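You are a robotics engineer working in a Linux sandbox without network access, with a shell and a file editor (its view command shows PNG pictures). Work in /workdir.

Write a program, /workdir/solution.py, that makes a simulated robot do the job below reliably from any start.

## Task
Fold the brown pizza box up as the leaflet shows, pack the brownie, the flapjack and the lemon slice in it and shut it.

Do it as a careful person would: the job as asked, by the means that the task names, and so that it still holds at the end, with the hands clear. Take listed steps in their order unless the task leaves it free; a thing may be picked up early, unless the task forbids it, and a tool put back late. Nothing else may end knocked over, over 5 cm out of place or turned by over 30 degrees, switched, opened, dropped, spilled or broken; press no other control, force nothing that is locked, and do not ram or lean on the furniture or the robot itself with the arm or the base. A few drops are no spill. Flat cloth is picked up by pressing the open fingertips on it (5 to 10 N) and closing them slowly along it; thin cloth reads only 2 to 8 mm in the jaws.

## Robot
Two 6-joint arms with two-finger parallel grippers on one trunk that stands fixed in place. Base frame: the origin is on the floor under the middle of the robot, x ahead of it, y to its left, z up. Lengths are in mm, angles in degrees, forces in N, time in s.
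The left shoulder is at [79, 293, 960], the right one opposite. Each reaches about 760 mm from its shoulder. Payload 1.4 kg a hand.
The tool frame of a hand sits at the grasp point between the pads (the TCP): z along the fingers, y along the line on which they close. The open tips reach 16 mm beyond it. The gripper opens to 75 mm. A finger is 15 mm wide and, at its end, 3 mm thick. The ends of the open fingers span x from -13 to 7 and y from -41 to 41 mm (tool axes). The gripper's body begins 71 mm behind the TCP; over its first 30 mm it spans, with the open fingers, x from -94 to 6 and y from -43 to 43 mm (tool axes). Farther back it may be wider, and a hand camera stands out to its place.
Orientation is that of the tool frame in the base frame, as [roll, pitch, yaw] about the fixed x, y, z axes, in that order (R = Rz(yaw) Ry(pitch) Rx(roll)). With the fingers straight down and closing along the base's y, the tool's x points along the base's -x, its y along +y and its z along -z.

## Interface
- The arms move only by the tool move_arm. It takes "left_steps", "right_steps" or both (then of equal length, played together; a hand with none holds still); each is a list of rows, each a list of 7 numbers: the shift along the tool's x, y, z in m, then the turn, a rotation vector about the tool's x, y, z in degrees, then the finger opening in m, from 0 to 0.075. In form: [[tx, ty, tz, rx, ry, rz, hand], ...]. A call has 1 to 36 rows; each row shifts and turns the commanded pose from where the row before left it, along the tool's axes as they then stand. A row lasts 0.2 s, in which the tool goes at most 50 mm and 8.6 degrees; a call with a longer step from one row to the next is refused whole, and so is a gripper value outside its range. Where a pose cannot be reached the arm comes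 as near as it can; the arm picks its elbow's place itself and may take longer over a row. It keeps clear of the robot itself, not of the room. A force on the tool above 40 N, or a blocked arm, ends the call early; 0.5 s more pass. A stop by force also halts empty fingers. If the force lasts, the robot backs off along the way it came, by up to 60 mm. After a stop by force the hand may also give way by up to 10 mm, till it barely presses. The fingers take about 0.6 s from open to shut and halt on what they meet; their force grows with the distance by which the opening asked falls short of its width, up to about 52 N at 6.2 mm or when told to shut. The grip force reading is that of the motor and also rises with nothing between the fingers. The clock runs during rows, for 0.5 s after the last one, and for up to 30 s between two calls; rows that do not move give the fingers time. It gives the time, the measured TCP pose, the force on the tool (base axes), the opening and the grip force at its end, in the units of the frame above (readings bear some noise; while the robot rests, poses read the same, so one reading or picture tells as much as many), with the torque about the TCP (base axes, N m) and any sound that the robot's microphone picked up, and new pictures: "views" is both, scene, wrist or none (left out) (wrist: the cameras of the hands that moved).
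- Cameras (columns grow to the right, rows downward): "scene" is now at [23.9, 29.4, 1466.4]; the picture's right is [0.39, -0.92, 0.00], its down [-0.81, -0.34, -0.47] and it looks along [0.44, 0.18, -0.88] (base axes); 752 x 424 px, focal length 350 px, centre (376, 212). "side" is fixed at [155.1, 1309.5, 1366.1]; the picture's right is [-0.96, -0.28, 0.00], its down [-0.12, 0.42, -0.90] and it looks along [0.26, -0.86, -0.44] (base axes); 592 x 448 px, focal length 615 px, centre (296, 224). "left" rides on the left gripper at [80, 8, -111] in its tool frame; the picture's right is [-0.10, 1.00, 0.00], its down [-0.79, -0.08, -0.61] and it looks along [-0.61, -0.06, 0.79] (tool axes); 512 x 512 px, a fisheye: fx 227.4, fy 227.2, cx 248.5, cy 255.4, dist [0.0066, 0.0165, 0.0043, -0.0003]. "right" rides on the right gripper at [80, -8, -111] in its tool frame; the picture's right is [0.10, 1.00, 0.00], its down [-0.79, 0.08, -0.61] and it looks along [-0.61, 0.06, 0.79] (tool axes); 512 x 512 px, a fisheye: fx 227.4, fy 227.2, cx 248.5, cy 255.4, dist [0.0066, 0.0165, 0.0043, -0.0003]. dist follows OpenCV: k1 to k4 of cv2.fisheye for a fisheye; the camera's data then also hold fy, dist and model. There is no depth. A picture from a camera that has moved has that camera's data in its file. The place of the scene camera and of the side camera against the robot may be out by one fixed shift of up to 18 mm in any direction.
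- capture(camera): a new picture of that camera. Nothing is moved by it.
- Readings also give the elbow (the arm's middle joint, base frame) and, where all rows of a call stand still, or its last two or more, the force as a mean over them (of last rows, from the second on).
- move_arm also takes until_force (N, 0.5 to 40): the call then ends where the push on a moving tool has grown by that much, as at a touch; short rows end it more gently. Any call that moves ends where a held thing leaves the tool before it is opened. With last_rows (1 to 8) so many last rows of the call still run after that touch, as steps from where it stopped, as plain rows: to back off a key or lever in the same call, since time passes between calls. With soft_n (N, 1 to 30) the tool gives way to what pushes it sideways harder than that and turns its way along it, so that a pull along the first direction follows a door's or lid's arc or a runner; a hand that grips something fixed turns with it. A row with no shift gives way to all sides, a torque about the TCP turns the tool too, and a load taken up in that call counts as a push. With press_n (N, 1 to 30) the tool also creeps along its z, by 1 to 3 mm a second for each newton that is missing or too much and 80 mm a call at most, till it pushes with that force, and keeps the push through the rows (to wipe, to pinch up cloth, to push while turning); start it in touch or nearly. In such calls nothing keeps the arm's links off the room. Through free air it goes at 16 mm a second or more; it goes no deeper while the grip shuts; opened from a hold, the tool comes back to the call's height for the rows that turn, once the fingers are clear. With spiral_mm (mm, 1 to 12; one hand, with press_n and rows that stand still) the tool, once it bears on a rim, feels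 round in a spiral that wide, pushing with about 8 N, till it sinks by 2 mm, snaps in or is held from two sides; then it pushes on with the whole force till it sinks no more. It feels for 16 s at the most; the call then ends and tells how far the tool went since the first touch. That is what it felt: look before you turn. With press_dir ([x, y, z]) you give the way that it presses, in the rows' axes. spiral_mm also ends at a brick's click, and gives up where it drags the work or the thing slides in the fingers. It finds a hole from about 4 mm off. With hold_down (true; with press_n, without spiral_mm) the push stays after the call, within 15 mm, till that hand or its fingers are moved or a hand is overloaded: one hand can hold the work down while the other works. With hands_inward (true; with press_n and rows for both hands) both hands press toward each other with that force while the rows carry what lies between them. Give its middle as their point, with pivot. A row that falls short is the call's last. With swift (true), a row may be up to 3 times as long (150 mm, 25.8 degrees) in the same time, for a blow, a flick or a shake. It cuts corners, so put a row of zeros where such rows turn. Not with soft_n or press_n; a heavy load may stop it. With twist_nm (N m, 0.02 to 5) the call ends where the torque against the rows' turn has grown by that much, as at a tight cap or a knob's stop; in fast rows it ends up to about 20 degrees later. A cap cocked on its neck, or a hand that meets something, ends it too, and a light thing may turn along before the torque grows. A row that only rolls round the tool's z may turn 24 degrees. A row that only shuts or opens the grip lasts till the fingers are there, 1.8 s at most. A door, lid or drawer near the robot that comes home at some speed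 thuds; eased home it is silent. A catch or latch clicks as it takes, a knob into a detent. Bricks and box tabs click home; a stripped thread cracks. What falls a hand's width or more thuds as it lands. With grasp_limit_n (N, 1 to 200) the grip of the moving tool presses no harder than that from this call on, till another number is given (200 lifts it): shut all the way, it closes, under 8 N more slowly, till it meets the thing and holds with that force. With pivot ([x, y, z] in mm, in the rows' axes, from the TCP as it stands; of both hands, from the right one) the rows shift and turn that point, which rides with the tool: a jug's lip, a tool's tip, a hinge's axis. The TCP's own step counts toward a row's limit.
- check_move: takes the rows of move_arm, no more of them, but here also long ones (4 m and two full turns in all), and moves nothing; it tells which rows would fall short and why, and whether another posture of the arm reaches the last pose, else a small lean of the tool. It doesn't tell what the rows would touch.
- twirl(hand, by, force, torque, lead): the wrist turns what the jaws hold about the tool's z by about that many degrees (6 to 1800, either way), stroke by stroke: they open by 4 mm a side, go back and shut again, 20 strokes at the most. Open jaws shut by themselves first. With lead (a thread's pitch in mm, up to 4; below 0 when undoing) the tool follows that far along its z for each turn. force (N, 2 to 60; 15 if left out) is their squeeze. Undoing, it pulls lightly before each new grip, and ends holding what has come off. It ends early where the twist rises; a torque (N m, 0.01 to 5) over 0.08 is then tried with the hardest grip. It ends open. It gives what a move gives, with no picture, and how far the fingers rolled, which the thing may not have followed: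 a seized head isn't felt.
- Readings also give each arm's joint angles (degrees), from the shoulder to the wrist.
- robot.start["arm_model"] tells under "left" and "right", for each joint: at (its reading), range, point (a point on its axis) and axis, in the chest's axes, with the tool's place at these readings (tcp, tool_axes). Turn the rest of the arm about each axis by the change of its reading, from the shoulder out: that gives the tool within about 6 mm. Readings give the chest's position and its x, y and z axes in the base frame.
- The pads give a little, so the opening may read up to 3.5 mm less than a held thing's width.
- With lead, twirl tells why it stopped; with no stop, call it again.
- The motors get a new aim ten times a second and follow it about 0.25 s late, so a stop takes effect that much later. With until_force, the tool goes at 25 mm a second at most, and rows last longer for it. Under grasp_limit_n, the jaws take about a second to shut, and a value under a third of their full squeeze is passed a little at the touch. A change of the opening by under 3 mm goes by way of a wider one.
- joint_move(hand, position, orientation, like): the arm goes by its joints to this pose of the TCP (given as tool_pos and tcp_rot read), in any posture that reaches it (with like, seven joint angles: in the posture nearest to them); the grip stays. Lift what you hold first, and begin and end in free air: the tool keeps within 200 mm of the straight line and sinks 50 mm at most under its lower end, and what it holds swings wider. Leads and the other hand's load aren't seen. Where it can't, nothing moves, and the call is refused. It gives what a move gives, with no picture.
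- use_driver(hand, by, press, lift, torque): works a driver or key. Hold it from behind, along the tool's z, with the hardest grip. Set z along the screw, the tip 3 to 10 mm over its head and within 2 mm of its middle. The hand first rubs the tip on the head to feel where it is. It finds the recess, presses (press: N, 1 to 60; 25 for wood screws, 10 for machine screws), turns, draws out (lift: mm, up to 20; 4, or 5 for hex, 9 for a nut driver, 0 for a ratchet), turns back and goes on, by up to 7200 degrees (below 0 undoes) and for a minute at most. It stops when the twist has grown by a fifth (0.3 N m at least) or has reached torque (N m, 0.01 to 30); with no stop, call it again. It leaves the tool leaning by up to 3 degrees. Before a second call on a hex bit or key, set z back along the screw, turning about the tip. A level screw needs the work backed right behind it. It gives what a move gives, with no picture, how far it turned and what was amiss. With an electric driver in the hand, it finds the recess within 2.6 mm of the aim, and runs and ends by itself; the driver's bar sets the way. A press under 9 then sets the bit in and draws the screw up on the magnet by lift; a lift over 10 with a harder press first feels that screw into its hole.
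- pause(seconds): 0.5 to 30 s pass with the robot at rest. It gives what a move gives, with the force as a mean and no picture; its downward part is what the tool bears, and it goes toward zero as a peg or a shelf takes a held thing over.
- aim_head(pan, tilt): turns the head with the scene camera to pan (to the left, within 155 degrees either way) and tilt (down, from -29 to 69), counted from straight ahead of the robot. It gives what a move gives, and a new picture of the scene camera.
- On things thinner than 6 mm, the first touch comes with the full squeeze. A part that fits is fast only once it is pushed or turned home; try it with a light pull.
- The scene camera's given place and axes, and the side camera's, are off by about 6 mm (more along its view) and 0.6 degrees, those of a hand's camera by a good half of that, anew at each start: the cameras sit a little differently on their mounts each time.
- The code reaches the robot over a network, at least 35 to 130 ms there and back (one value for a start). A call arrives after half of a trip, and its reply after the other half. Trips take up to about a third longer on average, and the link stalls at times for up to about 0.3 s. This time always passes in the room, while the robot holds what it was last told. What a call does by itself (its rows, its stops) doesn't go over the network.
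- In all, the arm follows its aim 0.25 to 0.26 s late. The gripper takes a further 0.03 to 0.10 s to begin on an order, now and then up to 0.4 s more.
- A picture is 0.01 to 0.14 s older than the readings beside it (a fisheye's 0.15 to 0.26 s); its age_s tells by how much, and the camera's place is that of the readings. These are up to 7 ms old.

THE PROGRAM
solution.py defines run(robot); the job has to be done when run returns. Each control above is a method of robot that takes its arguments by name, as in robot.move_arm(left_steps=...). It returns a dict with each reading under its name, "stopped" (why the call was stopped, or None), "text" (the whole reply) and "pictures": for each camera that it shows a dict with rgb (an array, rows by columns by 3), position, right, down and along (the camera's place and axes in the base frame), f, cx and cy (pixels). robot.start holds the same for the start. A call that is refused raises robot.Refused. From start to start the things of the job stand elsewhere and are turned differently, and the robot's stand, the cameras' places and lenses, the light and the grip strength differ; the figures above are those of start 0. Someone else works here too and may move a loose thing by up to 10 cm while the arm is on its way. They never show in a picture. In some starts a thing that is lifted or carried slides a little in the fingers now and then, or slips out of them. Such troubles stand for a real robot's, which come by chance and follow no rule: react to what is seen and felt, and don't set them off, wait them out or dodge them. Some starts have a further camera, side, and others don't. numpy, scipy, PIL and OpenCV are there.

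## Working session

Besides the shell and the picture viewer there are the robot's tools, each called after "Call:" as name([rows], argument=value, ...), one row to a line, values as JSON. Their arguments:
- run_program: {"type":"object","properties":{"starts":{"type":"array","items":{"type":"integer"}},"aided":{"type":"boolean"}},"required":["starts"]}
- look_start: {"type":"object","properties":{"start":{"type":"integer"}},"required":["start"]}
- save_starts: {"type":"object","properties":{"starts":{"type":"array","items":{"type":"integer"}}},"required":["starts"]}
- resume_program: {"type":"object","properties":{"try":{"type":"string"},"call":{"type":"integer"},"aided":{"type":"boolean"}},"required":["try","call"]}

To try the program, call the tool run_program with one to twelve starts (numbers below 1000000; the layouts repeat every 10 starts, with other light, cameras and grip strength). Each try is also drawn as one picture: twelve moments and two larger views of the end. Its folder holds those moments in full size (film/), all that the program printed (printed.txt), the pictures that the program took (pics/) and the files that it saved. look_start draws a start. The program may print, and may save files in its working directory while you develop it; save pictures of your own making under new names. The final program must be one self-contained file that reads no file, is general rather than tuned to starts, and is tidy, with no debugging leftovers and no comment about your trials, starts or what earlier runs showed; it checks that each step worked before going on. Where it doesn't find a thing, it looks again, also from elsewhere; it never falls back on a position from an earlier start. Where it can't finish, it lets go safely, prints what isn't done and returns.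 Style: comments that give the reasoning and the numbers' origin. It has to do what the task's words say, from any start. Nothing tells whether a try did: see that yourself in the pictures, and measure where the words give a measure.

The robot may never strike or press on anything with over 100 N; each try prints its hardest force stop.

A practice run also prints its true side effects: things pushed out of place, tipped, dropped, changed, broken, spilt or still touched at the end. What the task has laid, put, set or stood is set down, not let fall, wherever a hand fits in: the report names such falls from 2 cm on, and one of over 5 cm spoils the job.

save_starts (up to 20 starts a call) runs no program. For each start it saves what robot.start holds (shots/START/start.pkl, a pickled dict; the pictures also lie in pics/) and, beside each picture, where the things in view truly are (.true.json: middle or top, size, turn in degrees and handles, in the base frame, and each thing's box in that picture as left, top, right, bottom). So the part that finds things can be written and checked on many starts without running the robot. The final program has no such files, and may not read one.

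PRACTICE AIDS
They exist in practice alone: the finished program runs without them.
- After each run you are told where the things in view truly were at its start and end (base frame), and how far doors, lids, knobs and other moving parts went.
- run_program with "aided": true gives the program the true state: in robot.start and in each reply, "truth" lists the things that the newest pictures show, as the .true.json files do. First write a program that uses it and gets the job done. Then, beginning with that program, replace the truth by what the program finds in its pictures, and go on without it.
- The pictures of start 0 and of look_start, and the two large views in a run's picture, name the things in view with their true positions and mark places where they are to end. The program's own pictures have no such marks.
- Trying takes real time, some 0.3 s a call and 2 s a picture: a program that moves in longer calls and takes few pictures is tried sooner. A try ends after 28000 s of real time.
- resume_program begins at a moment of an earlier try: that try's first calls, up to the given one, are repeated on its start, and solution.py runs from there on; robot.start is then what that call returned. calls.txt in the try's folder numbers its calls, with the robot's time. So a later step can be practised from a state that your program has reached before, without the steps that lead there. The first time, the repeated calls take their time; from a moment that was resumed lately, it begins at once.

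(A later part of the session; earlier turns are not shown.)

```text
truly, at the end (base frame, mm): brown pizza box middle [430.0, 19.0, 741.0], turned 22.0 degrees; brownie middle [413.0, -149.0, 750.0], turned -4.0 degrees; brown pizza box inside top [429.0, 20.0, 743.0], turned 22.0 degrees; flapjack middle [404.0, 72.0, 753.0], turned -162.0 degrees; lemon slice middle [438.0, -29.0, 753.0], turned -156.0 degrees; brown pizza box lid flap middle [323.0, 286.0, 893.0], turned to 69.2 degrees (shut 90.0, open 0.0); brown pizza box lid middle [349.0, 221.0, 820.0], turned to 5.4 degrees (shut 90.0, open 0.0); brown pizza box right lid wing middle [433.0, 245.0, 839.0], turned to 89.5 degrees (shut 90.0, open 0.0); brown pizza box left lid wing middle [271.0, 180.0, 839.0], turned to 89.8 degrees (shut 90.0, open 0.0); brown pizza box back wall middle [385.0, 130.0, 755.0], turned to 29.4 degrees (shut 90.0, open 0.0); brown pizza box right back ear middle [453.0, 130.0, 769.0], turned to 88.0 degrees (shut 90.0, open 0.0); brown pizza box left back ear middle [337.0, 82.0, 769.0], turned to 90.0 degrees (shut 90.0, open 0.0); brown pizza box left front ear middle [406.0, -91.0, 769.0], turned to 89.6 degrees (shut 90.0, open 0.0); brown pizza box wall top middle [464.0, -68.0, 795.0], turned to 79.8 degrees (shut 90.0, open 0.0)
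truly, parts that move: brown pizza box left side turns from 90 (shut) to 0 (open) degrees: 0 at the start, 0 to 142.2 on the way, 88.7 at the end; brown pizza box left back ear turns from 90 (shut) to 0 (open) degrees: 0 at the start, -16.6 to 154 on the way, 90 at the end; brown pizza box left front ear turns from 90 (shut) to 0 (open) degrees: -0 at the start, -16.7 to 146 on the way, 89.6 at the end; brown pizza box back wall turns from 90 (shut) to 0 (open) degrees: -0 at the start, -1.7 to 33.3 on the way, 29.4 at the end; brown pizza box left lid wing turns from 90 (shut) to 0 (open) degrees: 0 at the start, -0.8 to 151.3 on the way, 89.8 at the end; brown pizza box front wall turns from 90 (shut) to 0 (open) degrees: -0 at the start, -0.3 to 90.8 on the way, 89.6 at the end; brown pizza box wall top turns from 90 (shut) to 0 (open) degrees: -0 at the start, -0.2 to 97.3 on the way, 79.8 at the end; brown pizza box lid turns from 90 (shut) to 0 (open) degrees: 0 at the start, -2.1 to 19 on the way, 5.4 at the end
pack the cakes: packing the brownie did not work
Not done: pack the cakes; shut the lid

start 66: the program ran to its end; ended at 745 s after 320 calls; force stops 0; side effects: bake box on the floor; picture: runs/078_start66/film.png
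truly, at the start (base frame, mm): brown pizza box middle [492.0, 44.0, 741.0], turned 18.0 degrees; brownie middle [371.0, -211.0, 750.0], turned 83.0 degrees; brown pizza box inside top [492.0, 46.0, 743.0], turned 18.0 degrees; flapjack middle [484.0, -273.0, 750.0], turned -77.0 degrees; lemon slice middle [611.0, -240.0, 750.0], turned 16.0 degrees; brown pizza box left back ear middle [342.0, 124.0, 741.0], turned to 0.0 degrees (shut 90.0, open 0.0); brown pizza box left side middle [380.0, 7.0, 741.0], turned to 0.0 degrees (shut 90.0, open 0.0); brown pizza box left front ear middle [418.0, -109.0, 741.0], turned to -0.0 degrees (shut 90.0, open 0.0); brown pizza box left lid wing middle [314.0, 243.0, 741.0], turned to 0.0 degrees (shut 90.0, open 0.0); brown pizza box inner wall middle [549.0, -130.0, 741.0], turned to -0.0 degrees (shut 90.0, open 0.0); brown pizza box wall top middle [540.0, -102.0, 741.0], turned to -0.0 degrees (shut 90.0, open 0.0); brown pizza box back wall middle [454.0, 161.0, 741.0], turned to -0.0 degrees (shut 90.0, open 0.0); brown pizza box front wall middle [531.0, -73.0, 741.0], turned to -0.0 degrees (shut 90.0, open 0.0); brown pizza box lid middle [417.0, 273.0, 741.0], turned to 0.0 degrees (shut 90.0, open 0.0); brown pizza box right back ear middle [567.0, 197.0, 741.0], turned to 0.0 degrees (shut 90.0, open 0.0); brown pizza box right side middle [605.0, 81.0, 741.0], turned to 0.0 degrees (shut 90.0, open 0.0)
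truly, at the end (base frame, mm): brown pizza box middle [247.0, 657.0, 2.0], turned -168.0 degrees; brownie middle [371.0, -211.0, 750.0], turned 83.0 degrees; brown pizza box inside top [247.0, 656.0, 3.0], turned -168.0 degrees; flapjack middle [484.0, -273.0, 750.0], turned -77.0 degrees; lemon slice middle [611.0, -240.0, 750.0], turned 16.0 degrees
truly, parts that move: brown pizza box left back ear turns from 90 (shut) to 0 (open) degrees: 0 at the start, -11.7 to 154.6 on the way, 90.2 at the end; brown pizza box left side turns from 90 (shut) to 0 (open) degrees: 0 at the start, 0 to 140.3 on the way, 86.8 at the end; brown pizza box left front ear turns from 90 (shut) to 0 (open) degrees: -0 at the start, -11.7 to 147.5 on the way, 89.3 at the end; brown pizza box left lid wing turns from 90 (shut) to 0 (open) degrees: 0 at the start, 0 to 0.2 on the way, 0.2 at the end; brown pizza box inner wall turns from 90 (shut) to 0 (open) degrees: -0 at the start, -0.6 to 121.8 on the way, 96.6 at the end; brown pizza box wall top turns from 90 (shut) to 0 (open) degrees: -0 at the start, -0.4 to 59.5 on the way, 41.8 at the end; brown pizza box back wall turns from 90 (shut) to 0 (open) degrees: -0 at the start, -6.3 to 6.7 on the way, -6.3 at the end; brown pizza box front wall turns from 90 (shut) to 0 (open) degrees: -0 at the start, -0.1 to 91.4 on the way, 87 at the end
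locking the front wall: the inner wall did not close on the ears
locking the front wall: the finger slipped off the inner wall
locking the front wall: the inner wall has sprung up again
checking on locking the front wall: the box is not where it was
roll the front wall over the ears: the box is not where it was
Not done: roll the front wall over the ears; raise the back wall and the lid; fold in the lid's wings and flap; pack the cakes; shut the lid

start 67: the program ran to its end; ended at 1171 s after 536 calls; force stops 0; side effects: none; picture: runs/078_start67/film.png
truly, at the start (base frame, mm): brown pizza box middle [444.0, 280.0, 741.0], turned 12.0 degrees; brownie middle [331.0, -145.0, 750.0], turned -84.0 degrees; brown pizza box inside top [444.0, 282.0, 743.0], turned 12.0 degrees; flapjack middle [580.0, -145.0, 750.0], turned -82.0 degrees; lemon slice middle [432.0, -47.0, 750.0], turned 159.0 degrees; brown pizza box left side middle [329.0, 255.0, 741.0], turned to 0.0 degrees (shut 90.0, open 0.0); brown pizza box left front ear middle [355.0, 136.0, 741.0], turned to -0.0 degrees (shut 90.0, open 0.0); brown pizza box left back ear middle [303.0, 375.0, 741.0], turned to 0.0 degrees (shut 90.0, open 0.0); brown pizza box front wall middle [470.0, 160.0, 741.0], turned to -0.0 degrees (shut 90.0, open 0.0); brown pizza box back wall middle [419.0, 401.0, 741.0], turned to -0.0 degrees (shut 90.0, open 0.0); brown pizza box wall top middle [476.0, 130.0, 741.0], turned to -0.0 degrees (shut 90.0, open 0.0); brown pizza box inner wall middle [483.0, 102.0, 741.0], turned to -0.0 degrees (shut 90.0, open 0.0); brown pizza box left lid wing middle [288.0, 497.0, 741.0], turned to 0.0 degrees (shut 90.0, open 0.0); brown pizza box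 right side middle [560.0, 305.0, 741.0], turned to 0.0 degrees (shut 90.0, open 0.0); brown pizza box lid middle [394.0, 516.0, 741.0], turned to 0.0 degrees (shut 90.0, open 0.0); brown pizza box right front ear middle [585.0, 185.0, 741.0], turned to -0.0 degrees (shut 90.0, open 0.0)
truly, at the end (base frame, mm): brown pizza box middle [439.0, -146.0, 741.0], turned 2.0 degrees; brownie middle [424.0, -191.0, 753.0], turned -179.0 degrees; brown pizza box inside top [439.0, -144.0, 743.0], turned 2.0 degrees; flapjack middle [428.0, -135.0, 753.0], turned -177.0 degrees; lemon slice middle [426.0, -95.0, 753.0], turned -177.0 degrees; brown pizza box left front ear middle [380.0, -241.0, 768.0], turned to 89.6 degrees (shut 90.0, open 0.0); brown pizza box wall top middle [442.0, -239.0, 795.0], turned to 82.2 degrees (shut 90.0, open 0.0); brown pizza box front wall middle [442.0, -242.0, 768.0], turned to 89.5 degrees (shut 90.0, open 0.0); brown pizza box lid flap middle [429.0, 153.0, 863.0], turned to 68.8 degrees (shut 90.0, open 0.0); brown pizza box inner wall middle [442.0, -235.0, 769.0], turned to 97.0 degrees (shut 90.0, open 0.0); brown pizza box left side middle [347.0, -149.0, 768.0], turned to 89.0 degrees (shut 90.0, open 0.0); brown pizza box right front ear middle [505.0, -237.0, 769.0], turned to 89.6 degrees (shut 90.0, open 0.0); brown pizza box left lid wing middle [344.0, 69.0, 811.0], turned to 88.9 degrees (shut 90.0, open 0.0); brown pizza box lid middle [431.0, 81.0, 791.0], turned to 33.0 degrees (shut 90.0, open 0.0); brown pizza box left back ear middle [373.0, -56.0, 768.0], turned to 92.1 degrees (shut 90.0, open 0.0)
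truly, parts that move: brown pizza box left side turns from 90 (shut) to 0 (open) degrees: 0 at the start, 0 to 145.6 on the way, 89 at the end; brown pizza box left front ear turns from 90 (shut) to 0 (open) degrees: -0 at the start, -26.1 to 146.3 on the way, 89.6 at the end; brown pizza box left back ear turns from 90 (shut) to 0 (open) degrees: 0 at the start, -26.1 to 155 on the way, 92.1 at the end; brown pizza box front wall turns from 90 (shut) to 0 (open) degrees: -0 at the start, -0.1 to 90.5 on the way, 89.5 at the end; brown pizza box back wall turns from 90 (shut) to 0 (open) degrees: -0 at the start, -12.6 to 46.7 on the way, 0 at the end; brown pizza box wall top turns from 90 (shut) to 0 (open) degrees: -0 at the start, -0.2 to 97.3 on the way, 82.2 at the end; brown pizza box inner wall turns from 90 (shut) to 0 (open) degrees: -0 at the start, -0 to 108.9 on the way, 97 at the end; brown pizza box left lid wing turns from 90 (shut) to 0 (open) degrees: 0 at the start, -1.7 to 150.2 on the way, 88.9 at the end
checking on shutting the lid: the lid is not where it was
shut the lid: the lid is not where it was
Not done: shut the lid

start 68: the program ran to its end; ended at 1108 s after 496 calls; force stops 0; side effects: none; picture: runs/078_start68/film.png
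truly, at the start (base frame, mm): brown pizza box middle [457.0, 251.0, 741.0], turned -16.0 degrees; brownie middle [398.0, -256.0, 750.0], turned -160.0 degrees; brown pizza box inside top [458.0, 253.0, 743.0], turned -16.0 degrees; flapjack middle [479.0, -40.0, 750.0], turned 124.0 degrees; lemon slice middle [634.0, -75.0, 750.0], turned -105.0 degrees; brown pizza box left front ear middle [309.0, 167.0, 741.0], turned to -0.0 degrees (shut 90.0, open 0.0); brown pizza box left side middle [344.0, 285.0, 741.0], turned to 0.0 degrees (shut 90.0, open 0.0); brown pizza box front wall middle [422.0, 133.0, 741.0], turned to -0.0 degrees (shut 90.0, open 0.0); brown pizza box wall top middle [414.0, 104.0, 741.0], turned to -0.0 degrees (shut 90.0, open 0.0); brown pizza box inner wall middle [405.0, 76.0, 741.0], turned to -0.0 degrees (shut 90.0, open 0.0); brown pizza box left back ear middle [379.0, 402.0, 741.0], turned to 0.0 degrees (shut 90.0, open 0.0); brown pizza box back wall middle [492.0, 369.0, 741.0], turned to -0.0 degrees (shut 90.0, open 0.0); brown pizza box right front ear middle [535.0, 100.0, 741.0], turned to -0.0 degrees (shut 90.0, open 0.0); brown pizza box right side middle [570.0, 218.0, 741.0], turned to 0.0 degrees (shut 90.0, open 0.0); brown pizza box right back ear middle [605.0, 335.0, 741.0], turned to 0.0 degrees (shut 90.0, open 0.0); brown pizza box left lid wing middle [423.0, 517.0, 741.0], turned to 0.0 degrees (shut 90.0, open 0.0)
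truly, at the end (base frame, mm): brown pizza box middle [413.0, 81.0, 741.0], turned 6.0 degrees; brownie middle [395.0, 142.0, 753.0], turned -177.0 degrees; brown pizza box inside top [413.0, 83.0, 743.0], turned 6.0 degrees; flapjack middle [412.0, 33.0, 753.0], turned -173.0 degrees; lemon slice middle [399.0, 85.0, 753.0], turned -175.0 degrees; brown pizza box left back ear middle [342.0, 168.0, 768.0], turned to 89.6 degrees (shut 90.0, open 0.0); brown pizza box back wall middle [404.0, 178.0, 768.0], turned to 89.2 degrees (shut 90.0, open 0.0); brown pizza box right back ear middle [466.0, 180.0, 768.0], turned to 89.6 degrees (shut 90.0, open 0.0); brown pizza box lid middle [413.0, 87.0, 791.0], turned to 92.9 degrees (shut 90.0, open 0.0); brown pizza box left lid wing middle [326.0, 76.0, 770.0], turned to 89.7 degrees (shut 90.0, open 0.0); brown pizza box left side middle [322.0, 73.0, 768.0], turned to 89.5 degrees (shut 90.0, open 0.0); brown pizza box right lid wing middle [500.0, 93.0, 770.0], turned to 89.4 degrees (shut 90.0, open 0.0); brown pizza box right side middle [505.0, 90.0, 768.0], turned to 89.5 degrees (shut 90.0, open 0.0); brown pizza box wall top middle [422.0, -12.0, 795.0], turned to 79.3 degrees (shut 90.0, open 0.0); brown pizza box left front ear middle [360.0, -18.0, 768.0], turned to 89.6 degrees (shut 90.0, open 0.0); brown pizza box lid flap middle [422.0, -4.0, 766.0], turned to 87.2 degrees (shut 90.0, open 0.0)
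truly, parts that move: brown pizza box left front ear turns from 90 (shut) to 0 (open) degrees: -0 at the start, -25.2 to 155.8 on the way, 89.6 at the end; brown pizza box left side turns from 90 (shut) to 0 (open) degrees: 0 at the start, 0 to 145.3 on the way, 89.5 at the end; brown pizza box front wall turns from 90 (shut) to 0 (open) degrees: -0 at the start, -0 to 90.4 on the way, 89.6 at the end; brown pizza box wall top turns from 90 (shut) to 0 (open) degrees: -0 at the start, -0.2 to 97.4 on the way, 79.3 at the end; brown pizza box inner wall turns from 90 (shut) to 0 (open) degrees: -0 at the start, -0 to 110.4 on the way, 99.8 at the end; brown pizza box left back ear turns from 90 (shut) to 0 (open) degrees: 0 at the start, -25.2 to 151.9 on the way, 89.6 at the end; brown pizza box back wall turns from 90 (shut) to 0 (open) degrees: -0 at the start, -2.4 to 90.5 on the way, 89.2 at the end; brown pizza box right front ear turns from 90 (shut) to 0 (open) degrees: -0 at the start, -25.9 to 148.2 on the way, 89.6 at the end
locking the front wall: the finger slipped off the inner wall
The box is folded, packed and shut.

start 69: the program ran to its end; ended at 1138 s after 517 calls; force stops 1, the hardest at 40 N; side effects: none; picture: runs/078_start69/film.png
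truly, at the start (base frame, mm): brown pizza box middle [522.0, 115.0, 741.0], turned 9.0 degrees; brownie middle [409.0, -139.0, 750.0], turned -82.0 degrees; brown pizza box inside top [521.0, 116.0, 743.0], turned 9.0 degrees; flapjack middle [564.0, -153.0, 750.0], turned -129.0 degrees; lemon slice middle [704.0, -135.0, 750.0], turned -87.0 degrees; brown pizza box left back ear middle [386.0, 217.0, 741.0], turned to 0.0 degrees (shut 90.0, open 0.0); brown pizza box left side middle [405.0, 96.0, 741.0], turned to 0.0 degrees (shut 90.0, open 0.0); brown pizza box left front ear middle [425.0, -25.0, 741.0], turned to -0.0 degrees (shut 90.0, open 0.0); brown pizza box left lid wing middle [376.0, 339.0, 741.0], turned to 0.0 degrees (shut 90.0, open 0.0); brown pizza box back wall middle [502.0, 236.0, 741.0], turned to -0.0 degrees (shut 90.0, open 0.0); brown pizza box lid middle [483.0, 353.0, 741.0], turned to 0.0 degrees (shut 90.0, open 0.0); brown pizza box inner wall middle [551.0, -65.0, 741.0], turned to -0.0 degrees (shut 90.0, open 0.0); brown pizza box front wall middle [542.0, -7.0, 741.0], turned to -0.0 degrees (shut 90.0, open 0.0); brown pizza box wall top middle [546.0, -36.0, 741.0], turned to -0.0 degrees (shut 90.0, open 0.0); brown pizza box right back ear middle [619.0, 255.0, 741.0], turned to 0.0 degrees (shut 90.0, open 0.0); brown pizza box right side middle [638.0, 134.0, 741.0], turned to 0.0 degrees (shut 90.0, open 0.0)
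truly, at the end (base frame, mm): brown pizza box middle [431.0, 88.0, 741.0], turned 5.0 degrees; brownie middle [411.0, 146.0, 753.0], turned -179.0 degrees; brown pizza box inside top [431.0, 89.0, 743.0], turned 5.0 degrees; flapjack middle [425.0, 35.0, 753.0], turned -172.0 degrees; lemon slice middle [408.0, 85.0, 753.0], turned -176.0 degrees; brown pizza box left back ear middle [361.0, 176.0, 768.0], turned to 89.5 degrees (shut 90.0, open 0.0); brown pizza box back wall middle [423.0, 185.0, 768.0], turned to 88.9 degrees (shut 90.0, open 0.0); brown pizza box right back ear middle [485.0, 186.0, 768.0], turned to 89.5 degrees (shut 90.0, open 0.0); brown pizza box lid middle [431.0, 94.0, 791.0], turned to 93.2 degrees (shut 90.0, open 0.0); brown pizza box left lid wing middle [344.0, 84.0, 770.0], turned to 89.4 degrees (shut 90.0, open 0.0); brown pizza box left side middle [340.0, 80.0, 768.0], turned to 89.5 degrees (shut 90.0, open 0.0); brown pizza box right lid wing middle [518.0, 98.0, 770.0], turned to 89.6 degrees (shut 90.0, open 0.0); brown pizza box right side middle [523.0, 96.0, 768.0], turned to 89.5 degrees (shut 90.0, open 0.0); brown pizza box wall top middle [439.0, -5.0, 795.0], turned to 80.8 degrees (shut 90.0, open 0.0); brown pizza box left front ear middle [377.0, -11.0, 768.0], turned to 89.6 degrees (shut 90.0, open 0.0); brown pizza box lid flap middle [439.0, 2.0, 766.0], turned to 86.8 degrees (shut 90.0, open 0.0)
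truly, parts that move: brown pizza box left back ear turns from 90 (shut) to 0 (open) degrees: 0 at the start, -9.1 to 153.6 on the way, 89.5 at the end; brown pizza box left side turns from 90 (shut) to 0 (open) degrees: 0 at the start, 0 to 139.1 on the way, 89.5 at the end; brown pizza box left front ear turns from 90 (shut) to 0 (open) degrees: -0 at the start, -10.3 to 149.5 on the way, 89.6 at the end; brown pizza box left lid wing turns from 90 (shut) to 0 (open) degrees: 0 at the start, -0.3 to 151.5 on the way, 89.4 at the end; brown pizza box back wall turns from 90 (shut) to 0 (open) degrees: -0 at the start, -2.2 to 90.5 on the way, 88.9 at the end; brown pizza box lid turns from 90 (shut) to 0 (open) degrees: 0 at the start, -1.6 to 93.2 on the way, 93.2 at the end; brown pizza box inner wall turns from 90 (shut) to 0 (open) degrees: -0 at the start, -0.2 to 106.3 on the way, 98.3 at the end; brown pizza box front wall turns from 90 (shut) to 0 (open) degrees: -0 at the start, -0.1 to 90.8 on the way, 89.5 at the end
folding the ears in: a move was cut short: stopped in row 7 (right hand): the force on the tool passed its limit at 40 N (the readings are from after the stop); the commanded pose is now the measured one
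The box is folded, packed and shut.

start 71: the program ran to its end; ended at 1028 s after 479 calls; force stops 0; side effects: brownie was dropped, not set down; brownie was let fall 8 cm into its place; picture: runs/078_start71/film.png
truly, at the start (base frame, mm): brown pizza box middle [496.0, 136.0, 741.0], turned 2.0 degrees; brownie middle [418.0, -224.0, 750.0], turned 92.0 degrees; brown pizza box inside top [496.0, 137.0, 743.0], turned 2.0 degrees; flapjack middle [545.0, -190.0, 750.0], turned 36.0 degrees; lemon slice middle [711.0, -198.0, 750.0], turned 18.0 degrees; brown pizza box left side middle [378.0, 132.0, 741.0], turned to 0.0 degrees (shut 90.0, open 0.0); brown pizza box left front ear middle [381.0, 10.0, 741.0], turned to -0.0 degrees (shut 90.0, open 0.0); brown pizza box inner wall middle [501.0, -47.0, 741.0], turned to -0.0 degrees (shut 90.0, open 0.0); brown pizza box left back ear middle [374.0, 255.0, 741.0], turned to 0.0 degrees (shut 90.0, open 0.0); brown pizza box wall top middle [500.0, -17.0, 741.0], turned to -0.0 degrees (shut 90.0, open 0.0); brown pizza box front wall middle [499.0, 13.0, 741.0], turned to -0.0 degrees (shut 90.0, open 0.0); brown pizza box back wall middle [492.0, 259.0, 741.0], turned to -0.0 degrees (shut 90.0, open 0.0); brown pizza box left lid wing middle [381.0, 377.0, 741.0], turned to 0.0 degrees (shut 90.0, open 0.0); brown pizza box right front ear middle [617.0, 17.0, 741.0], turned to -0.0 degrees (shut 90.0, open 0.0); brown pizza box right side middle [614.0, 139.0, 741.0], turned to 0.0 degrees (shut 90.0, open 0.0)
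truly, at the end (base frame, mm): brown pizza box middle [447.0, 88.0, 741.0], turned 7.0 degrees; brownie middle [420.0, 148.0, 753.0], turned 10.0 degrees; brown pizza box inside top [447.0, 90.0, 743.0], turned 7.0 degrees; flapjack middle [444.0, 38.0, 753.0], turned 8.0 degrees; lemon slice middle [433.0, 91.0, 753.0], turned 7.0 degrees; brown pizza box left back ear middle [374.0, 174.0, 768.0], turned to 89.5 degrees (shut 90.0, open 0.0); brown pizza box back wall middle [435.0, 185.0, 768.0], turned to 88.8 degrees (shut 90.0, open 0.0); brown pizza box lid middle [446.0, 94.0, 791.0], turned to 93.3 degrees (shut 90.0, open 0.0); brown pizza box left lid wing middle [360.0, 81.0, 770.0], turned to 89.1 degrees (shut 90.0, open 0.0); brown pizza box left side middle [356.0, 77.0, 768.0], turned to 89.5 degrees (shut 90.0, open 0.0); brown pizza box right side middle [538.0, 99.0, 768.0], turned to 89.5 degrees (shut 90.0, open 0.0); brown pizza box wall top middle [458.0, -5.0, 795.0], turned to 80.7 degrees (shut 90.0, open 0.0); brown pizza box left front ear middle [396.0, -12.0, 768.0], turned to 89.6 degrees (shut 90.0, open 0.0); brown pizza box lid flap middle [457.0, 3.0, 766.0], turned to 86.7 degrees (shut 90.0, open 0.0); brown pizza box inner wall middle [457.0, -1.0, 769.0], turned to 98.5 degrees (shut 90.0, open 0.0); brown pizza box front wall middle [458.0, -8.0, 768.0], turned to 89.5 degrees (shut 90.0, open 0.0)
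truly, parts that move: brown pizza box left side turns from 90 (shut) to 0 (open) degrees: 0 at the start, 0 to 142.7 on the way, 89.5 at the end; brown pizza box left front ear turns from 90 (shut) to 0 (open) degrees: -0 at the start, -17.9 to 153.3 on the way, 89.6 at the end; brown pizza box inner wall turns from 90 (shut) to 0 (open) degrees: -0 at the start, -0 to 106.3 on the way, 98.5 at the end; brown pizza box left back ear turns from 90 (shut) to 0 (open) degrees: 0 at the start, -17.8 to 155.5 on the way, 89.5 at the end; brown pizza box wall top turns from 90 (shut) to 0 (open) degrees: -0 at the start, -0.2 to 96.1 on the way, 80.7 at the end; brown pizza box front wall turns from 90 (shut) to 0 (open) degrees: -0 at the start, -0.1 to 90.4 on the way, 89.5 at the end; brown pizza box back wall turns from 90 (shut) to 0 (open) degrees: -0 at the start, -1.8 to 90.5 on the way, 88.8 at the end; brown pizza box left lid wing turns from 90 (shut) to 0 (open) degrees: 0 at the start, -0.9 to 151.7 on the way, 89.1 at the end
packing the brownie: INDUCED drop
The box is folded, packed and shut.

start 74: the program ran to its end; ended at 1076 s after 477 calls; force stops 0; side effects: flapjack was dropped, not set down; flapjack was let fall 6 cm into its place; picture: runs/078_start74/film.png
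truly, at the start (base frame, mm): brown pizza box middle [389.0, 133.0, 741.0], turned -11.0 degrees; brownie middle [327.0, -165.0, 750.0], turned 137.0 degrees; brown pizza box inside top [389.0, 135.0, 743.0], turned -11.0 degrees; flapjack middle [475.0, -177.0, 750.0], turned 128.0 degrees; lemon slice middle [594.0, -144.0, 750.0], turned 126.0 degrees; brown pizza box left side middle [273.0, 156.0, 741.0], turned to 0.0 degrees (shut 90.0, open 0.0); brown pizza box left front ear middle [249.0, 35.0, 741.0], turned to -0.0 degrees (shut 90.0, open 0.0); brown pizza box front wall middle [365.0, 12.0, 741.0], turned to -0.0 degrees (shut 90.0, open 0.0); brown pizza box inner wall middle [353.0, -46.0, 741.0], turned to -0.0 degrees (shut 90.0, open 0.0); brown pizza box wall top middle [359.0, -17.0, 741.0], turned to -0.0 degrees (shut 90.0, open 0.0); brown pizza box left back ear middle [296.0, 276.0, 741.0], turned to 0.0 degrees (shut 90.0, open 0.0); brown pizza box back wall middle [412.0, 254.0, 741.0], turned to -0.0 degrees (shut 90.0, open 0.0); brown pizza box right side middle [505.0, 110.0, 741.0], turned to 0.0 degrees (shut 90.0, open 0.0); brown pizza box right front ear middle [481.0, -10.0, 741.0], turned to -0.0 degrees (shut 90.0, open 0.0); brown pizza box right back ear middle [528.0, 230.0, 741.0], turned to 0.0 degrees (shut 90.0, open 0.0); brown pizza box lid middle [435.0, 370.0, 741.0], turned to 0.0 degrees (shut 90.0, open 0.0)
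truly, at the end (base frame, mm): brown pizza box middle [436.0, -145.0, 741.0], turned -3.0 degrees; brownie middle [415.0, -192.0, 753.0], turned -179.0 degrees; brown pizza box inside top [436.0, -144.0, 743.0], turned -3.0 degrees; flapjack middle [425.0, -93.0, 753.0], turned 179.0 degrees; lemon slice middle [417.0, -137.0, 753.0], turned 177.0 degrees; brown pizza box lid flap middle [450.0, 163.0, 851.0], turned to 65.2 degrees (shut 90.0, open 0.0); brown pizza box left lid wing middle [358.0, 82.0, 805.0], turned to 87.8 degrees (shut 90.0, open 0.0); brown pizza box left front ear middle [369.0, -236.0, 769.0], turned to 89.6 degrees (shut 90.0, open 0.0); brown pizza box lid middle [446.0, 85.0, 785.0], turned to 28.2 degrees (shut 90.0, open 0.0); brown pizza box wall top middle [431.0, -239.0, 795.0], turned to 80.8 degrees (shut 90.0, open 0.0); brown pizza box front wall middle [431.0, -242.0, 768.0], turned to 89.5 degrees (shut 90.0, open 0.0); brown pizza box inner wall middle [432.0, -235.0, 769.0], turned to 98.3 degrees (shut 90.0, open 0.0); brown pizza box right lid wing middle [534.0, 74.0, 805.0], turned to 88.0 degrees (shut 90.0, open 0.0); brown pizza box right front ear middle [494.0, -242.0, 769.0], turned to 89.6 degrees (shut 90.0, open 0.0); brown pizza box left side middle [344.0, -141.0, 768.0], turned to 88.7 degrees (shut 90.0, open 0.0); brown pizza box left back ear middle [377.0, -50.0, 769.0], turned to 91.1 degrees (shut 90.0, open 0.0)
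truly, parts that move: brown pizza box left side turns from 90 (shut) to 0 (open) degrees: 0 at the start, 0 to 144.3 on the way, 88.7 at the end; brown pizza box left front ear turns from 90 (shut) to 0 (open) degrees: -0 at the start, -22.4 to 153.9 on the way, 89.6 at the end; brown pizza box front wall turns from 90 (shut) to 0 (open) degrees: -0 at the start, -0.1 to 90.6 on the way, 89.5 at the end; brown pizza box inner wall turns from 90 (shut) to 0 (open) degrees: -0 at the start, -0 to 105.8 on the way, 98.3 at the end; brown pizza box wall top turns from 90 (shut) to 0 (open) degrees: -0 at the start, -0.2 to 98.2 on the way, 80.8 at the end; brown pizza box left back ear turns from 90 (shut) to 0 (open) degrees: 0 at the start, -22.3 to 153.2 on the way, 91.1 at the end; brown pizza box back wall turns from 90 (shut) to 0 (open) degrees: -0 at the start, -6.7 to 57.8 on the way, 0.3 at the end; brown pizza box right side turns from 90 (shut) to 0 (open) degrees: 0 at the start, 0 to 141.8 on the way, 88.7 at the end
packing the flapjack: INDUCED drop
The box is folded, packed and shut.
```

```bash
cd /workdir; cp -r dev dev_bak_078; ./sum 078 2>&1 | cut -c1-220 | head -90
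```

```text
078_start60 K10 call 476 t 1055.1
078_start61 K10 call 480 t 1038.0
      1 !! packing the brownie INDUCED drop
078_start62 K10 call 461 t 1002.5
      1 !! packing the brownie a move was cut short: stopped in row 8 (right hand): the held thing left the tool; the commanded pose is now the measured one
078_start63 K10 call 492 t 1073.2
      1 !! locking the front wall INDUCED 90.0
078_start64 K4 call 127 t 279.6
      1 !! sliding the box a move was cut short: stopped in row 11 (right hand): the force on the tool passed its limit at 40 N (the readings are from after t
      1 !! fold the ears in folding the ears in did not work
078_start65 M call 355 t 845.7
      1 !! pack the cakes packing the brownie did not work
078_start66 H call 281 t 674.7
      1 !! locking the front wall the inner wall did not close on the ears
      1 !! locking the front wall the finger slipped off the inner wall
      1 !! locking the front wall the inner wall has sprung up again
      1 !! checking on locking the front wall the box is not where it was
      1 !! roll the front wall over the ears the box is not where it was
078_start67 P call 516 t 1109.9
      1 !! checking on shutting the lid the lid is not where it was
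      1 !! shut the lid the lid is not where it was
078_start68 K10 call 496 t 1108.0
      1 !! locking the front wall the finger slipped off the inner wall
078_start69 K10 call 517 t 1138.1
      1 !! folding the ears in a move was cut short: stopped in row 7 (right hand): the force on the tool passed its limit at 40 N (the readings are from afte
078_start71 K10 call 479 t 1028.4
      1 !! packing the brownie INDUCED drop
078_start74 K10 call 477 t 1076.0
      1 !! packing the flapjack INDUCED drop
```

```bash
cd /workdir; ./lg 078_start67 230 | grep -v settle | tail -60
```

```text
V 449 hover flapjack [494.1 -146. -78.2] err [0.8 -2.5 -0.9]
 455 round r at [3. -204.5 6.5] miss [-1.1 -0.1 -0.1] F [5.9 -1.3 -2.] gap 64.9
 456 cake grip 11.1 gap 39.9 tips [20.1 -208.5 6.5] [-18.9 -200.3 6.9] F [4.8 -1. -0.8]
 confirm [-0.1 -0.4 -0.1] [-0.1 -0.4 -0.1] [380, 380, 374]
 slid -18
 467 laid grip 11.1 gap 39.9 tips [-26.4 -11.6 7.6] [-26.8 28.3 7.5] F [-1.1 -1.5 4.5]
 fit 445 540
V 472 look [410.8 27.3 23.7] err [-0.4 -0.3 0.1] front 90/90 top 80/80 inner 100/99 lid 21/ flap 68/68 side+ 90/89 fe+ 90/90 be+ 90/87 wing+ 89/90 side- 90/89 fe- 90/90 be- 90/91 wing- 89/
 cake lemon slice 0.84
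V 473 inside lemon slice [377.5 86.3 20.3] err [1.9 6.2 -0.3]
 cake brownie 0.64
V 473 inside brownie [415.8 -27.7 23.7] err [2. -5.3 1.1]
 cake flapjack 0.76
V 473 inside flapjack [397.3 31.9 23.3] err [-0.9 0.5 -0.4]
== MARK M1 call 473 t 1045.1
== MARK K9 call 473 t 1045.1
 confirm [1.6 -3.7 -0.2] [1.6 -3.7 -0.2] [361, 361, 273]
 484 wall grip 58.7 gap 8.7 tips [-8.1 -99.2 28.3] [-8.1 -90.5 28.3] F [-5.8 -0.1 0.9]
 fit 455 501
V 487 lid [414.1 90.2 5.] err [-2.4 0.6 -0.7] front 90/90 top 80/81 inner 100/100 back -5/0 lid 29/ flap 68/ side+ 90/89 fe+ 90/90 be+ 90/87 wing+ 89/ side- 90/89 fe- 90/90 be- 90/91 wing- 89/89
 489 up l at [-8.9 69.9 169.4] miss [-8.9 -1.6 4.8] F [-1.9 6. 8.3] gap 0
T 490 ([414, 81, 741], 4, 0) {lid 71.4, flap 68.2}
 492 half l at [58.4 53.7 123.4] miss [58.4 33. 13.2] F [4.9 12.5 7.8] gap 0
T 493 ([453, 50, 741], -16, 0) {back 46.7, lid 70.4, flap 68.2}
== MARK N call 493 t 1080.3
 501 astride grip 0 gap 55.7 tips [-4.4 -97.8 109.3] [-4. -42.9 118.4] F [-4.3 -3. -0.4]
T 502 ([425, -43, 741], -1, 0) {back 32, lid 57.7, flap 68.7}
 503 fence l at [0.1 103.4 28.] miss [0.1 -1.7 3.] F [-4. 3.3 2.5] gap 0
T 504 ([439, -143, 741], 2, 0) {lid 32, flap 76.8}
== MARK O call 504 t 1094.6
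 63 76 push [0. 0. -1.2] miss [-5.2 -5.8 -6.4] L [1.3 -1.2 1.4]
 63 85 push [0.2 0.3 -0.4] miss [-1.1 -1.8 -2.1] L [1.4 -2. 1.6]
 63 93 push [0.2 0.4 -0.1] miss [-0.9 -1.3 -1.] L [1.5 -2.1 1.7]
 63 101 push [0.2 0.6 -0.1] miss [-0.3 -0.5 0.3] L [1.6 -2.2 1.8]
 63 110 push [0.4 0.7 -0.3] miss [-2. -0.1 -1.] L [1.7 -2.3 1.9]
 63 118 push [0.5 0.8 -0.3] miss [0.2 -0.7 0.3] L [1.7 -2.2 1.8]
 63 118 push [0.6 1. -0.5] miss [0.4 0.2 0.9] L [1.7 -2.3 1.9]
 67 118 push [0.7 1.1 -0.7] miss [-2.8 -1.2 -3.5] L [1.8 -2.4 1.9]
 71 116 push [0.8 1. -0.3] miss [0.3 1.4 -1.1] L [1.7 -2.2 1.8]
 75 113 push [0.3 0.2 0.5] miss [0.3 -0.2 -1.] L [2.3 -0.3 1.7]
 78 110 push [0.1 -0.1 0.8] miss [0.5 -0.6 0.7] L [2.4 0.4 1.4]
 80 108 push [0.3 0.3 0.5] miss [-1.1 1. 0.1] L [2. -0.2 1.4]
 516 in grip 0 gap 41 tips [-1.3 -80.3 50.9] [-0.9 -53.6 82.] F [0.7 -0.1 3.1]
== MARK P call 516 t 1109.9
 517 free grip 0.1 gap 55.9 tips [-7.5 -113.5 55.9] [-7.2 -59.2 69.2] F [-4. -3.3 0.8]
 518 home grip 0 gap 55.9 tips [-22.2 -126.6 11.6] [-21.2 -71.7 22.2] F [1. 0.3 3.6]
 fit 74 297
 fit 75 297
 fit 92 247
 fit 78 340
 fit 75 296
 fit 73 296
!! checking on shutting the lid the lid is not where it was
 fit 73 297
 fit 73 297
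 fit 94 243
 fit 69 333
 fit 75 296
 fit 73 297
!! shut the lid the lid is not where it was
```

```bash
cd /workdir; ./lg 078_start67 230 | grep -v settle | sed -n '/MARK K6/,/MARK K8/p'; echo; ./lg 078_start74 230 | grep -v settle | sed -n '/MARK K6/,/MARK K8/p'; echo;  ./lg 078_start60 230 | grep -v settle | sed -n '/MARK K6/,/MARK K7/p'
```

```text
== MARK K6 call 277 t 638.4
 confirm [-0.6 -3.4 -0.1] [-0.6 -3.4 -0.1] [382, 382, 344]
 288 wall grip 59.3 gap 8.3 tips [-9.8 -98.2 22.4] [-9.7 -89.9 22.3] F [2.6 1.8 0.]
 fit 389 456
 fit 389 456
V 291 lid [426. 56.7 8.] err [-3. 6. 0.3] front 90/90 top 80/81 inner 100/100 lid -4/ side+ 90/89 fe+ 90/90 be+ 90/86 side- 90/90 fe- 90/90 be- 90/91 rock 19/
 295 pinched grip 58.8 gap 2 tips [-34.4 345. -11.1] [-34.4 345.2 -13.1] F [0.6 2. -1.6]
 296 half up grip 59.6 gap 2.2 tips [-32.9 233.8 213.6] [-32.9 235.4 212.1] F [2.5 4. 1.]
 296 l at [-32.9 234.6 212.9] miss [-2.9 -4. 4.9] F [2.5 4. 1.] gap 2.2
T 297 ([425, 52, 746], 8, 3) {lid 11.1, flap -11}
 298 lid up grip 59.3 gap 2.2 tips [-28.9 27.3 240.7] [-28.9 29.5 240.9] F [-2.1 7. -2.8]
 298 l at [-28.9 28.4 240.8] miss [1.1 -9.2 -2.5] F [-2.1 7. -2.8] gap 2.2
T 299 ([427, 49, 744], 7, 1) {lid 18, flap -12.8}
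 fit 383 439
V 305 lid [429.5 54.7 7.4] err [-0.4 0.9 -0.3] front 90/90 top 80/81 inner 100/100 back 32/33 lid 5/ side+ 90/89 fe+ 90/90 be+ 90/88 side- 90/90 fe- 90/90 be- 90/91
== MARK J call 305 t 701.9
== MARK K7 call 305 t 701.9
 fit 326 429
V 308 lid [440.4 29.8 45.3] err [-0.8 0.9 -0.4] front 90/90 top 80/81 inner 100/100 back 36/ lid 2/ side+ 90/89 fe+ 90/90 be+ 90/88 side- 90/90 fe- 90/90 be- 90/91 rock 10/
 312 pinched grip 58.8 gap 2.1 tips [114.3 254.4 119.3] [114.3 255.6 117.7] F [3.3 -0. -0.1]
 314 over grip 59.2 gap 2.1 tips [58. 250.2 128.9] [59. 249.1 130.4] F [1. -2.1 2.2]
 fit 315 398
V 320 lid [435.6 32. 45.8] err [-3.6 3.1 0.1] front 90/90 top 80/80 inner 100/100 back 36/ lid 1/3 flap 0/-1 side+ 90/89 fe+ 90/90 be+ 90/ wing+ 89/90 side- 90/90 fe- 90/90 be- 90/91 rock 10/
== MARK wing+ call 320 t 742.1
 fit 197 228
V 323 lid [450.5 21. 44.] err [3.2 -4. -0.6] front 90/90 top 80/80 inner 100/100 back 35/ lid 4/3 flap 0/-1 side+ 90/89 fe+ 90/90 be+ 90/ wing+ 89/90 side- 90/90 fe- 90/90 be- 90/91 rock 16/
 328 pinched grip 58.9 gap 1.8 tips [-119.8 255.3 117.2] [-119.8 254.1 118.6] F [-1.2 0.8 1.8]
 330 over grip 58.4 gap 1.8 tips [-58.9 244.5 133.5] [-58.1 245.4 132.2] F [0.1 -3.1 3.]
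 fit 416 445
 fit 416 445
V 337 lid [434.4 102.4 -12.3] err [-2.9 1.5 -1.] front 90/90 top 80/80 inner 100/100 back 36/32 lid 1/ side+ 90/89 fe+ 90/90 be+ 90/88 wing+ 89/ side- 90/89 fe- 90/90 be- 90/91 wing- 89/89 rock 7/
== MARK wing- call 337 t 786.3
 fit 421 463
 fit 421 463
V 340 lid [433.2 97.8 -11.7] err [-3.2 1.9 -1.4] front 90/90 top 80/80 inner 100/100 back 36/ lid 1/ flap 0/-1 side+ 90/89 fe+ 90/90 be+ 90/88 wing+ 89/ side- 90/89 fe- 90/90 be- 90/91 wing- 89/89 rock 10/
 346 pinched grip 58.6 gap 2.2 tips [-21.9 291.1 146.5] [-21.9 292.7 144.9] F [3.2 3.6 -0.]
 347 over grip 59.3 gap 2.5 tips [-18.3 286.8 117.2] [-18.4 287.8 119.5] F [2. -3.8 7.2]
 fit 254 461
 fit 255 462
V 353 lid [433.1 98.8 -11.] err [-1.3 4.9 0.3] front 90/90 top 80/80 inner 100/100 back 35/-5 lid 1/ flap 14/ side+ 90/89 fe+ 90/90 be+ 90/88 wing+ 89/ side- 90/89 fe- 90/90 be- 90/91 wing- 89/89 rock 11/
 fit 236 444
 fit 321 454
V 356 lid [439. 87.1 -12.7] err [2.6 -3.8 -0.4] front 90/90 top 80/80 inner 100/100 back 33/-5 lid -2/ flap 14/ side+ 90/89 fe+ 90/90 be+ 90/88 wing+ 89/ side- 90/89 fe- 90/90 be- 90/91 wing- 89/89
 360 pinched grip 58.8 gap 4.4 tips [-22.5 293.2 135.1] [-22.6 296.6 132.3] F [3.2 3.7 0.3]
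 361 over grip 58.9 gap 2.4 tips [-15.8 293.9 93.9] [-15.8 295.1 96.] F [1.3 -4.2 7.6]
 fit 440 475
 fit 440 475
V 367 lid [441.6 84.4 -13.6] err [-1. 1.4 -0.3] front 90/90 top 80/80 inner 100/100 back -3/-12 lid 18/ flap 69/ side+ 90/89 fe+ 90/90 be+ 90/88 wing+ 89/ side- 90/89 fe- 90/90 be- 90/91 wing- 89/89 rock 8/
== MARK flap call 367 t 856.5
== MARK K8 call 367 t 856.5

== MARK K6 call 243 t 581.2
 confirm [-1.2 -3.2 -0.] [-1.2 -3.2 -0.] [341, 341, 298]
 253 wall grip 55.8 gap 8.7 tips [-9.4 -96.5 19.3] [-9.5 -87.8 19.3] F [-0.1 -0.9 -0.1]
 fit 383 456
 fit 383 456
V 256 lid [429.8 48.8 7.7] err [-2.8 4.6 -0.3] front 90/90 top 80/80 inner 100/100 back -1/-2 lid -2/ side+ 90/89 fe+ 90/90 be+ 90/88 side- 90/89 fe- 90/90 be- 90/90 rock 16/
 260 pinched grip 56.3 gap 1.8 tips [-32.6 344.2 -11.1] [-32.6 344.4 -12.9] F [0.8 3.1 -1.5]
 261 half up grip 56.3 gap 1.8 tips [-32. 233.1 212.7] [-31.9 234.4 211.5] F [4.4 4.1 0.4]
 261 l at [-32. 233.7 212.1] miss [-2. -4.8 4.1] F [4.4 4.1 0.4] gap 1.8
T 262 ([435, 47, 745], 7, 1) {lid 10.7, flap -12.8}
 263 lid up grip 55.8 gap 1.8 tips [-29.3 31.8 238.1] [-29.3 33.6 238.3] F [-2.5 7.6 -4.4]
 263 l at [-29.3 32.7 238.2] miss [0.7 -5. -5.1] F [-2.5 7.6 -4.4] gap 1.8
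T 264 ([435, 44, 743], 7, 1) {lid 18.8, flap -12.4}
 fit 385 431
 fit 385 431
V 270 lid [427.8 51.2 7.7] err [-1.6 -1. -0.3] front 90/90 top 80/80 inner 100/100 back 32/33 lid 7/ flap 0/-2 side+ 90/89 fe+ 90/90 be+ 90/89 side- 90/89 fe- 90/90 be- 90/90
== MARK J call 270 t 644.1
== MARK K7 call 270 t 644.1
 fit 305 396
V 273 lid [441.4 29.7 45.3] err [-2.4 0.3 -0.7] front 90/90 top 80/80 inner 100/100 back 36/ lid 3/ flap 0/-2 side+ 90/89 fe+ 90/90 be+ 90/89 side- 90/89 fe- 90/90 be- 90/90 rock 7/
 277 pinched grip 55.7 gap 2 tips [119.3 251.4 121.9] [119.4 252.7 120.4] F [1.9 0.1 0.]
 279 over grip 55.8 gap 2 tips [56.7 245.5 134.1] [57.6 244.3 135.5] F [1.7 -3.5 2.4]
 fit 280 355
V 285 lid [438. 32.4 45.7] err [-4.8 3. 0.7] front 90/90 top 80/80 inner 100/100 back 35/ lid 4/ flap 0/-1 side+ 90/89 fe+ 90/90 be+ 90/89 wing+ 89/90 side- 90/89 fe- 90/90 be- 90/90 rock 7/
== MARK wing+ call 285 t 686.2
 fit 326 396
 fit 126 246
V 288 lid [440.5 26.2 44.6] err [-8.4 2.7 -0.4] front 90/90 top 80/80 inner 100/100 back 32/ lid 5/6 flap 0/-1 side+ 90/89 fe+ 90/90 be+ 90/ wing+ 89/90 side- 90/89 fe- 90/90 be- 90/90 rock 15/
 293 pinched grip 56.4 gap 2.4 tips [-119.2 255.7 110.9] [-119.2 254.2 112.8] F [-2.1 0.4 1.7]
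 295 over grip 56.2 gap 2.4 tips [-56.6 245.8 130.1] [-55.4 247. 128.5] F [1.8 -1.6 2.4]
 fit 432 454
 fit 432 454
V 302 lid [432.5 90.7 -11.9] err [-1.2 -0.5 -0.9] front 90/90 top 80/80 inner 100/100 back 33/ lid 4/ flap 0/-1 side+ 90/89 fe+ 90/90 be+ 90/89 wing+ 89/ side- 90/89 fe- 90/90 be- 90/90 wing- 90/89 rock 7/
== MARK wing- call 302 t 731.5
 fit 434 455
 fit 434 455
V 305 lid [436.4 94.4 -12.4] err [-1.3 -0.9 -0.4] front 90/90 top 80/80 inner 100/100 back 33/ lid 4/ flap 0/-1 side+ 90/89 fe+ 90/90 be+ 90/89 wing+ 89/ side- 90/89 fe- 90/90 be- 90/90 wing- 89/89 rock 8/
 309 pinched grip 55.5 gap 1.9 tips [-19.9 295.6 145.8] [-19.9 297. 144.5] F [1.7 2.3 0.1]
 310 over grip 55.6 gap 2.6 tips [-16.6 289.6 112.2] [-16.7 290.6 114.6] F [2.2 -4.1 7.6]
 fit 233 441
 fit 241 450
V 316 lid [436. 107.6 -12.1] err [-2.5 4.2 -0.1] front 90/90 top 80/80 inner 100/100 back 27/-7 lid 4/ flap 78/ side+ 90/89 fe+ 90/90 be+ 90/89 wing+ 89/ side- 90/89 fe- 90/90 be- 90/90 wing- 89/89 rock 11/
== MARK flap call 316 t 766.5
== MARK K8 call 316 t 766.5

== MARK K6 call 264 t 610.8
 confirm [-2.9 -6.1 -0.4] [-2.8 -6.1 -0.4] [371, 371, 269]
 271 wall grip 52.3 gap 8.3 tips [-9.8 -96.2 18.4] [-9.9 -87.9 18.4] F [-4.6 -3.7 0.8]
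 fit 413 453
V 274 lid [431.8 49.8 7.3] err [-1.7 3.7 -0.2] front 90/90 top 80/82 inner 100/98 back -2/ lid -2/ side+ 90/89 fe+ 90/90 be+ 90/82 side- 90/89 fe- 90/90 be- 90/86 rock 17/
 279 pinched grip 51.6 gap 2.1 tips [-32.2 340.7 -9.3] [-32.3 340.9 -11.4] F [1.3 2.8 -1.9]
 280 half up grip 51.9 gap 2.1 tips [-31.5 233.5 210.7] [-31.5 235. 209.2] F [2.5 3.8 -0.7]
 280 l at [-31.5 234.3 209.9] miss [-1.5 -4.3 1.9] F [2.5 3.8 -0.7] gap 2.1
T 281 ([430, 55, 748], 9, 2) {lid 23.8, flap -14.4}
 282 lid up grip 52.5 gap 2.1 tips [-28. 29.6 239.] [-28. 31.6 239.3] F [-2.5 7.4 -4.8]
 282 l at [-28. 30.6 239.1] miss [2. -7.1 -4.1] F [-2.5 7.4 -4.8] gap 2.1
T 283 ([435, 54, 748], 8, 2) {lid 18.9, flap -14}
 fit 402 432
 fit 402 432
V 289 lid [431.1 55.1 7.5] err [0.5 1. 0.1] front 90/90 top 80/82 inner 100/98 back 33/33 lid 6/ flap 0/-2 side+ 90/89 fe+ 90/90 be+ 90/84 side- 90/89 fe- 90/90 be- 90/88
== MARK J call 289 t 671.5
== MARK K7 call 289 t 671.5
```

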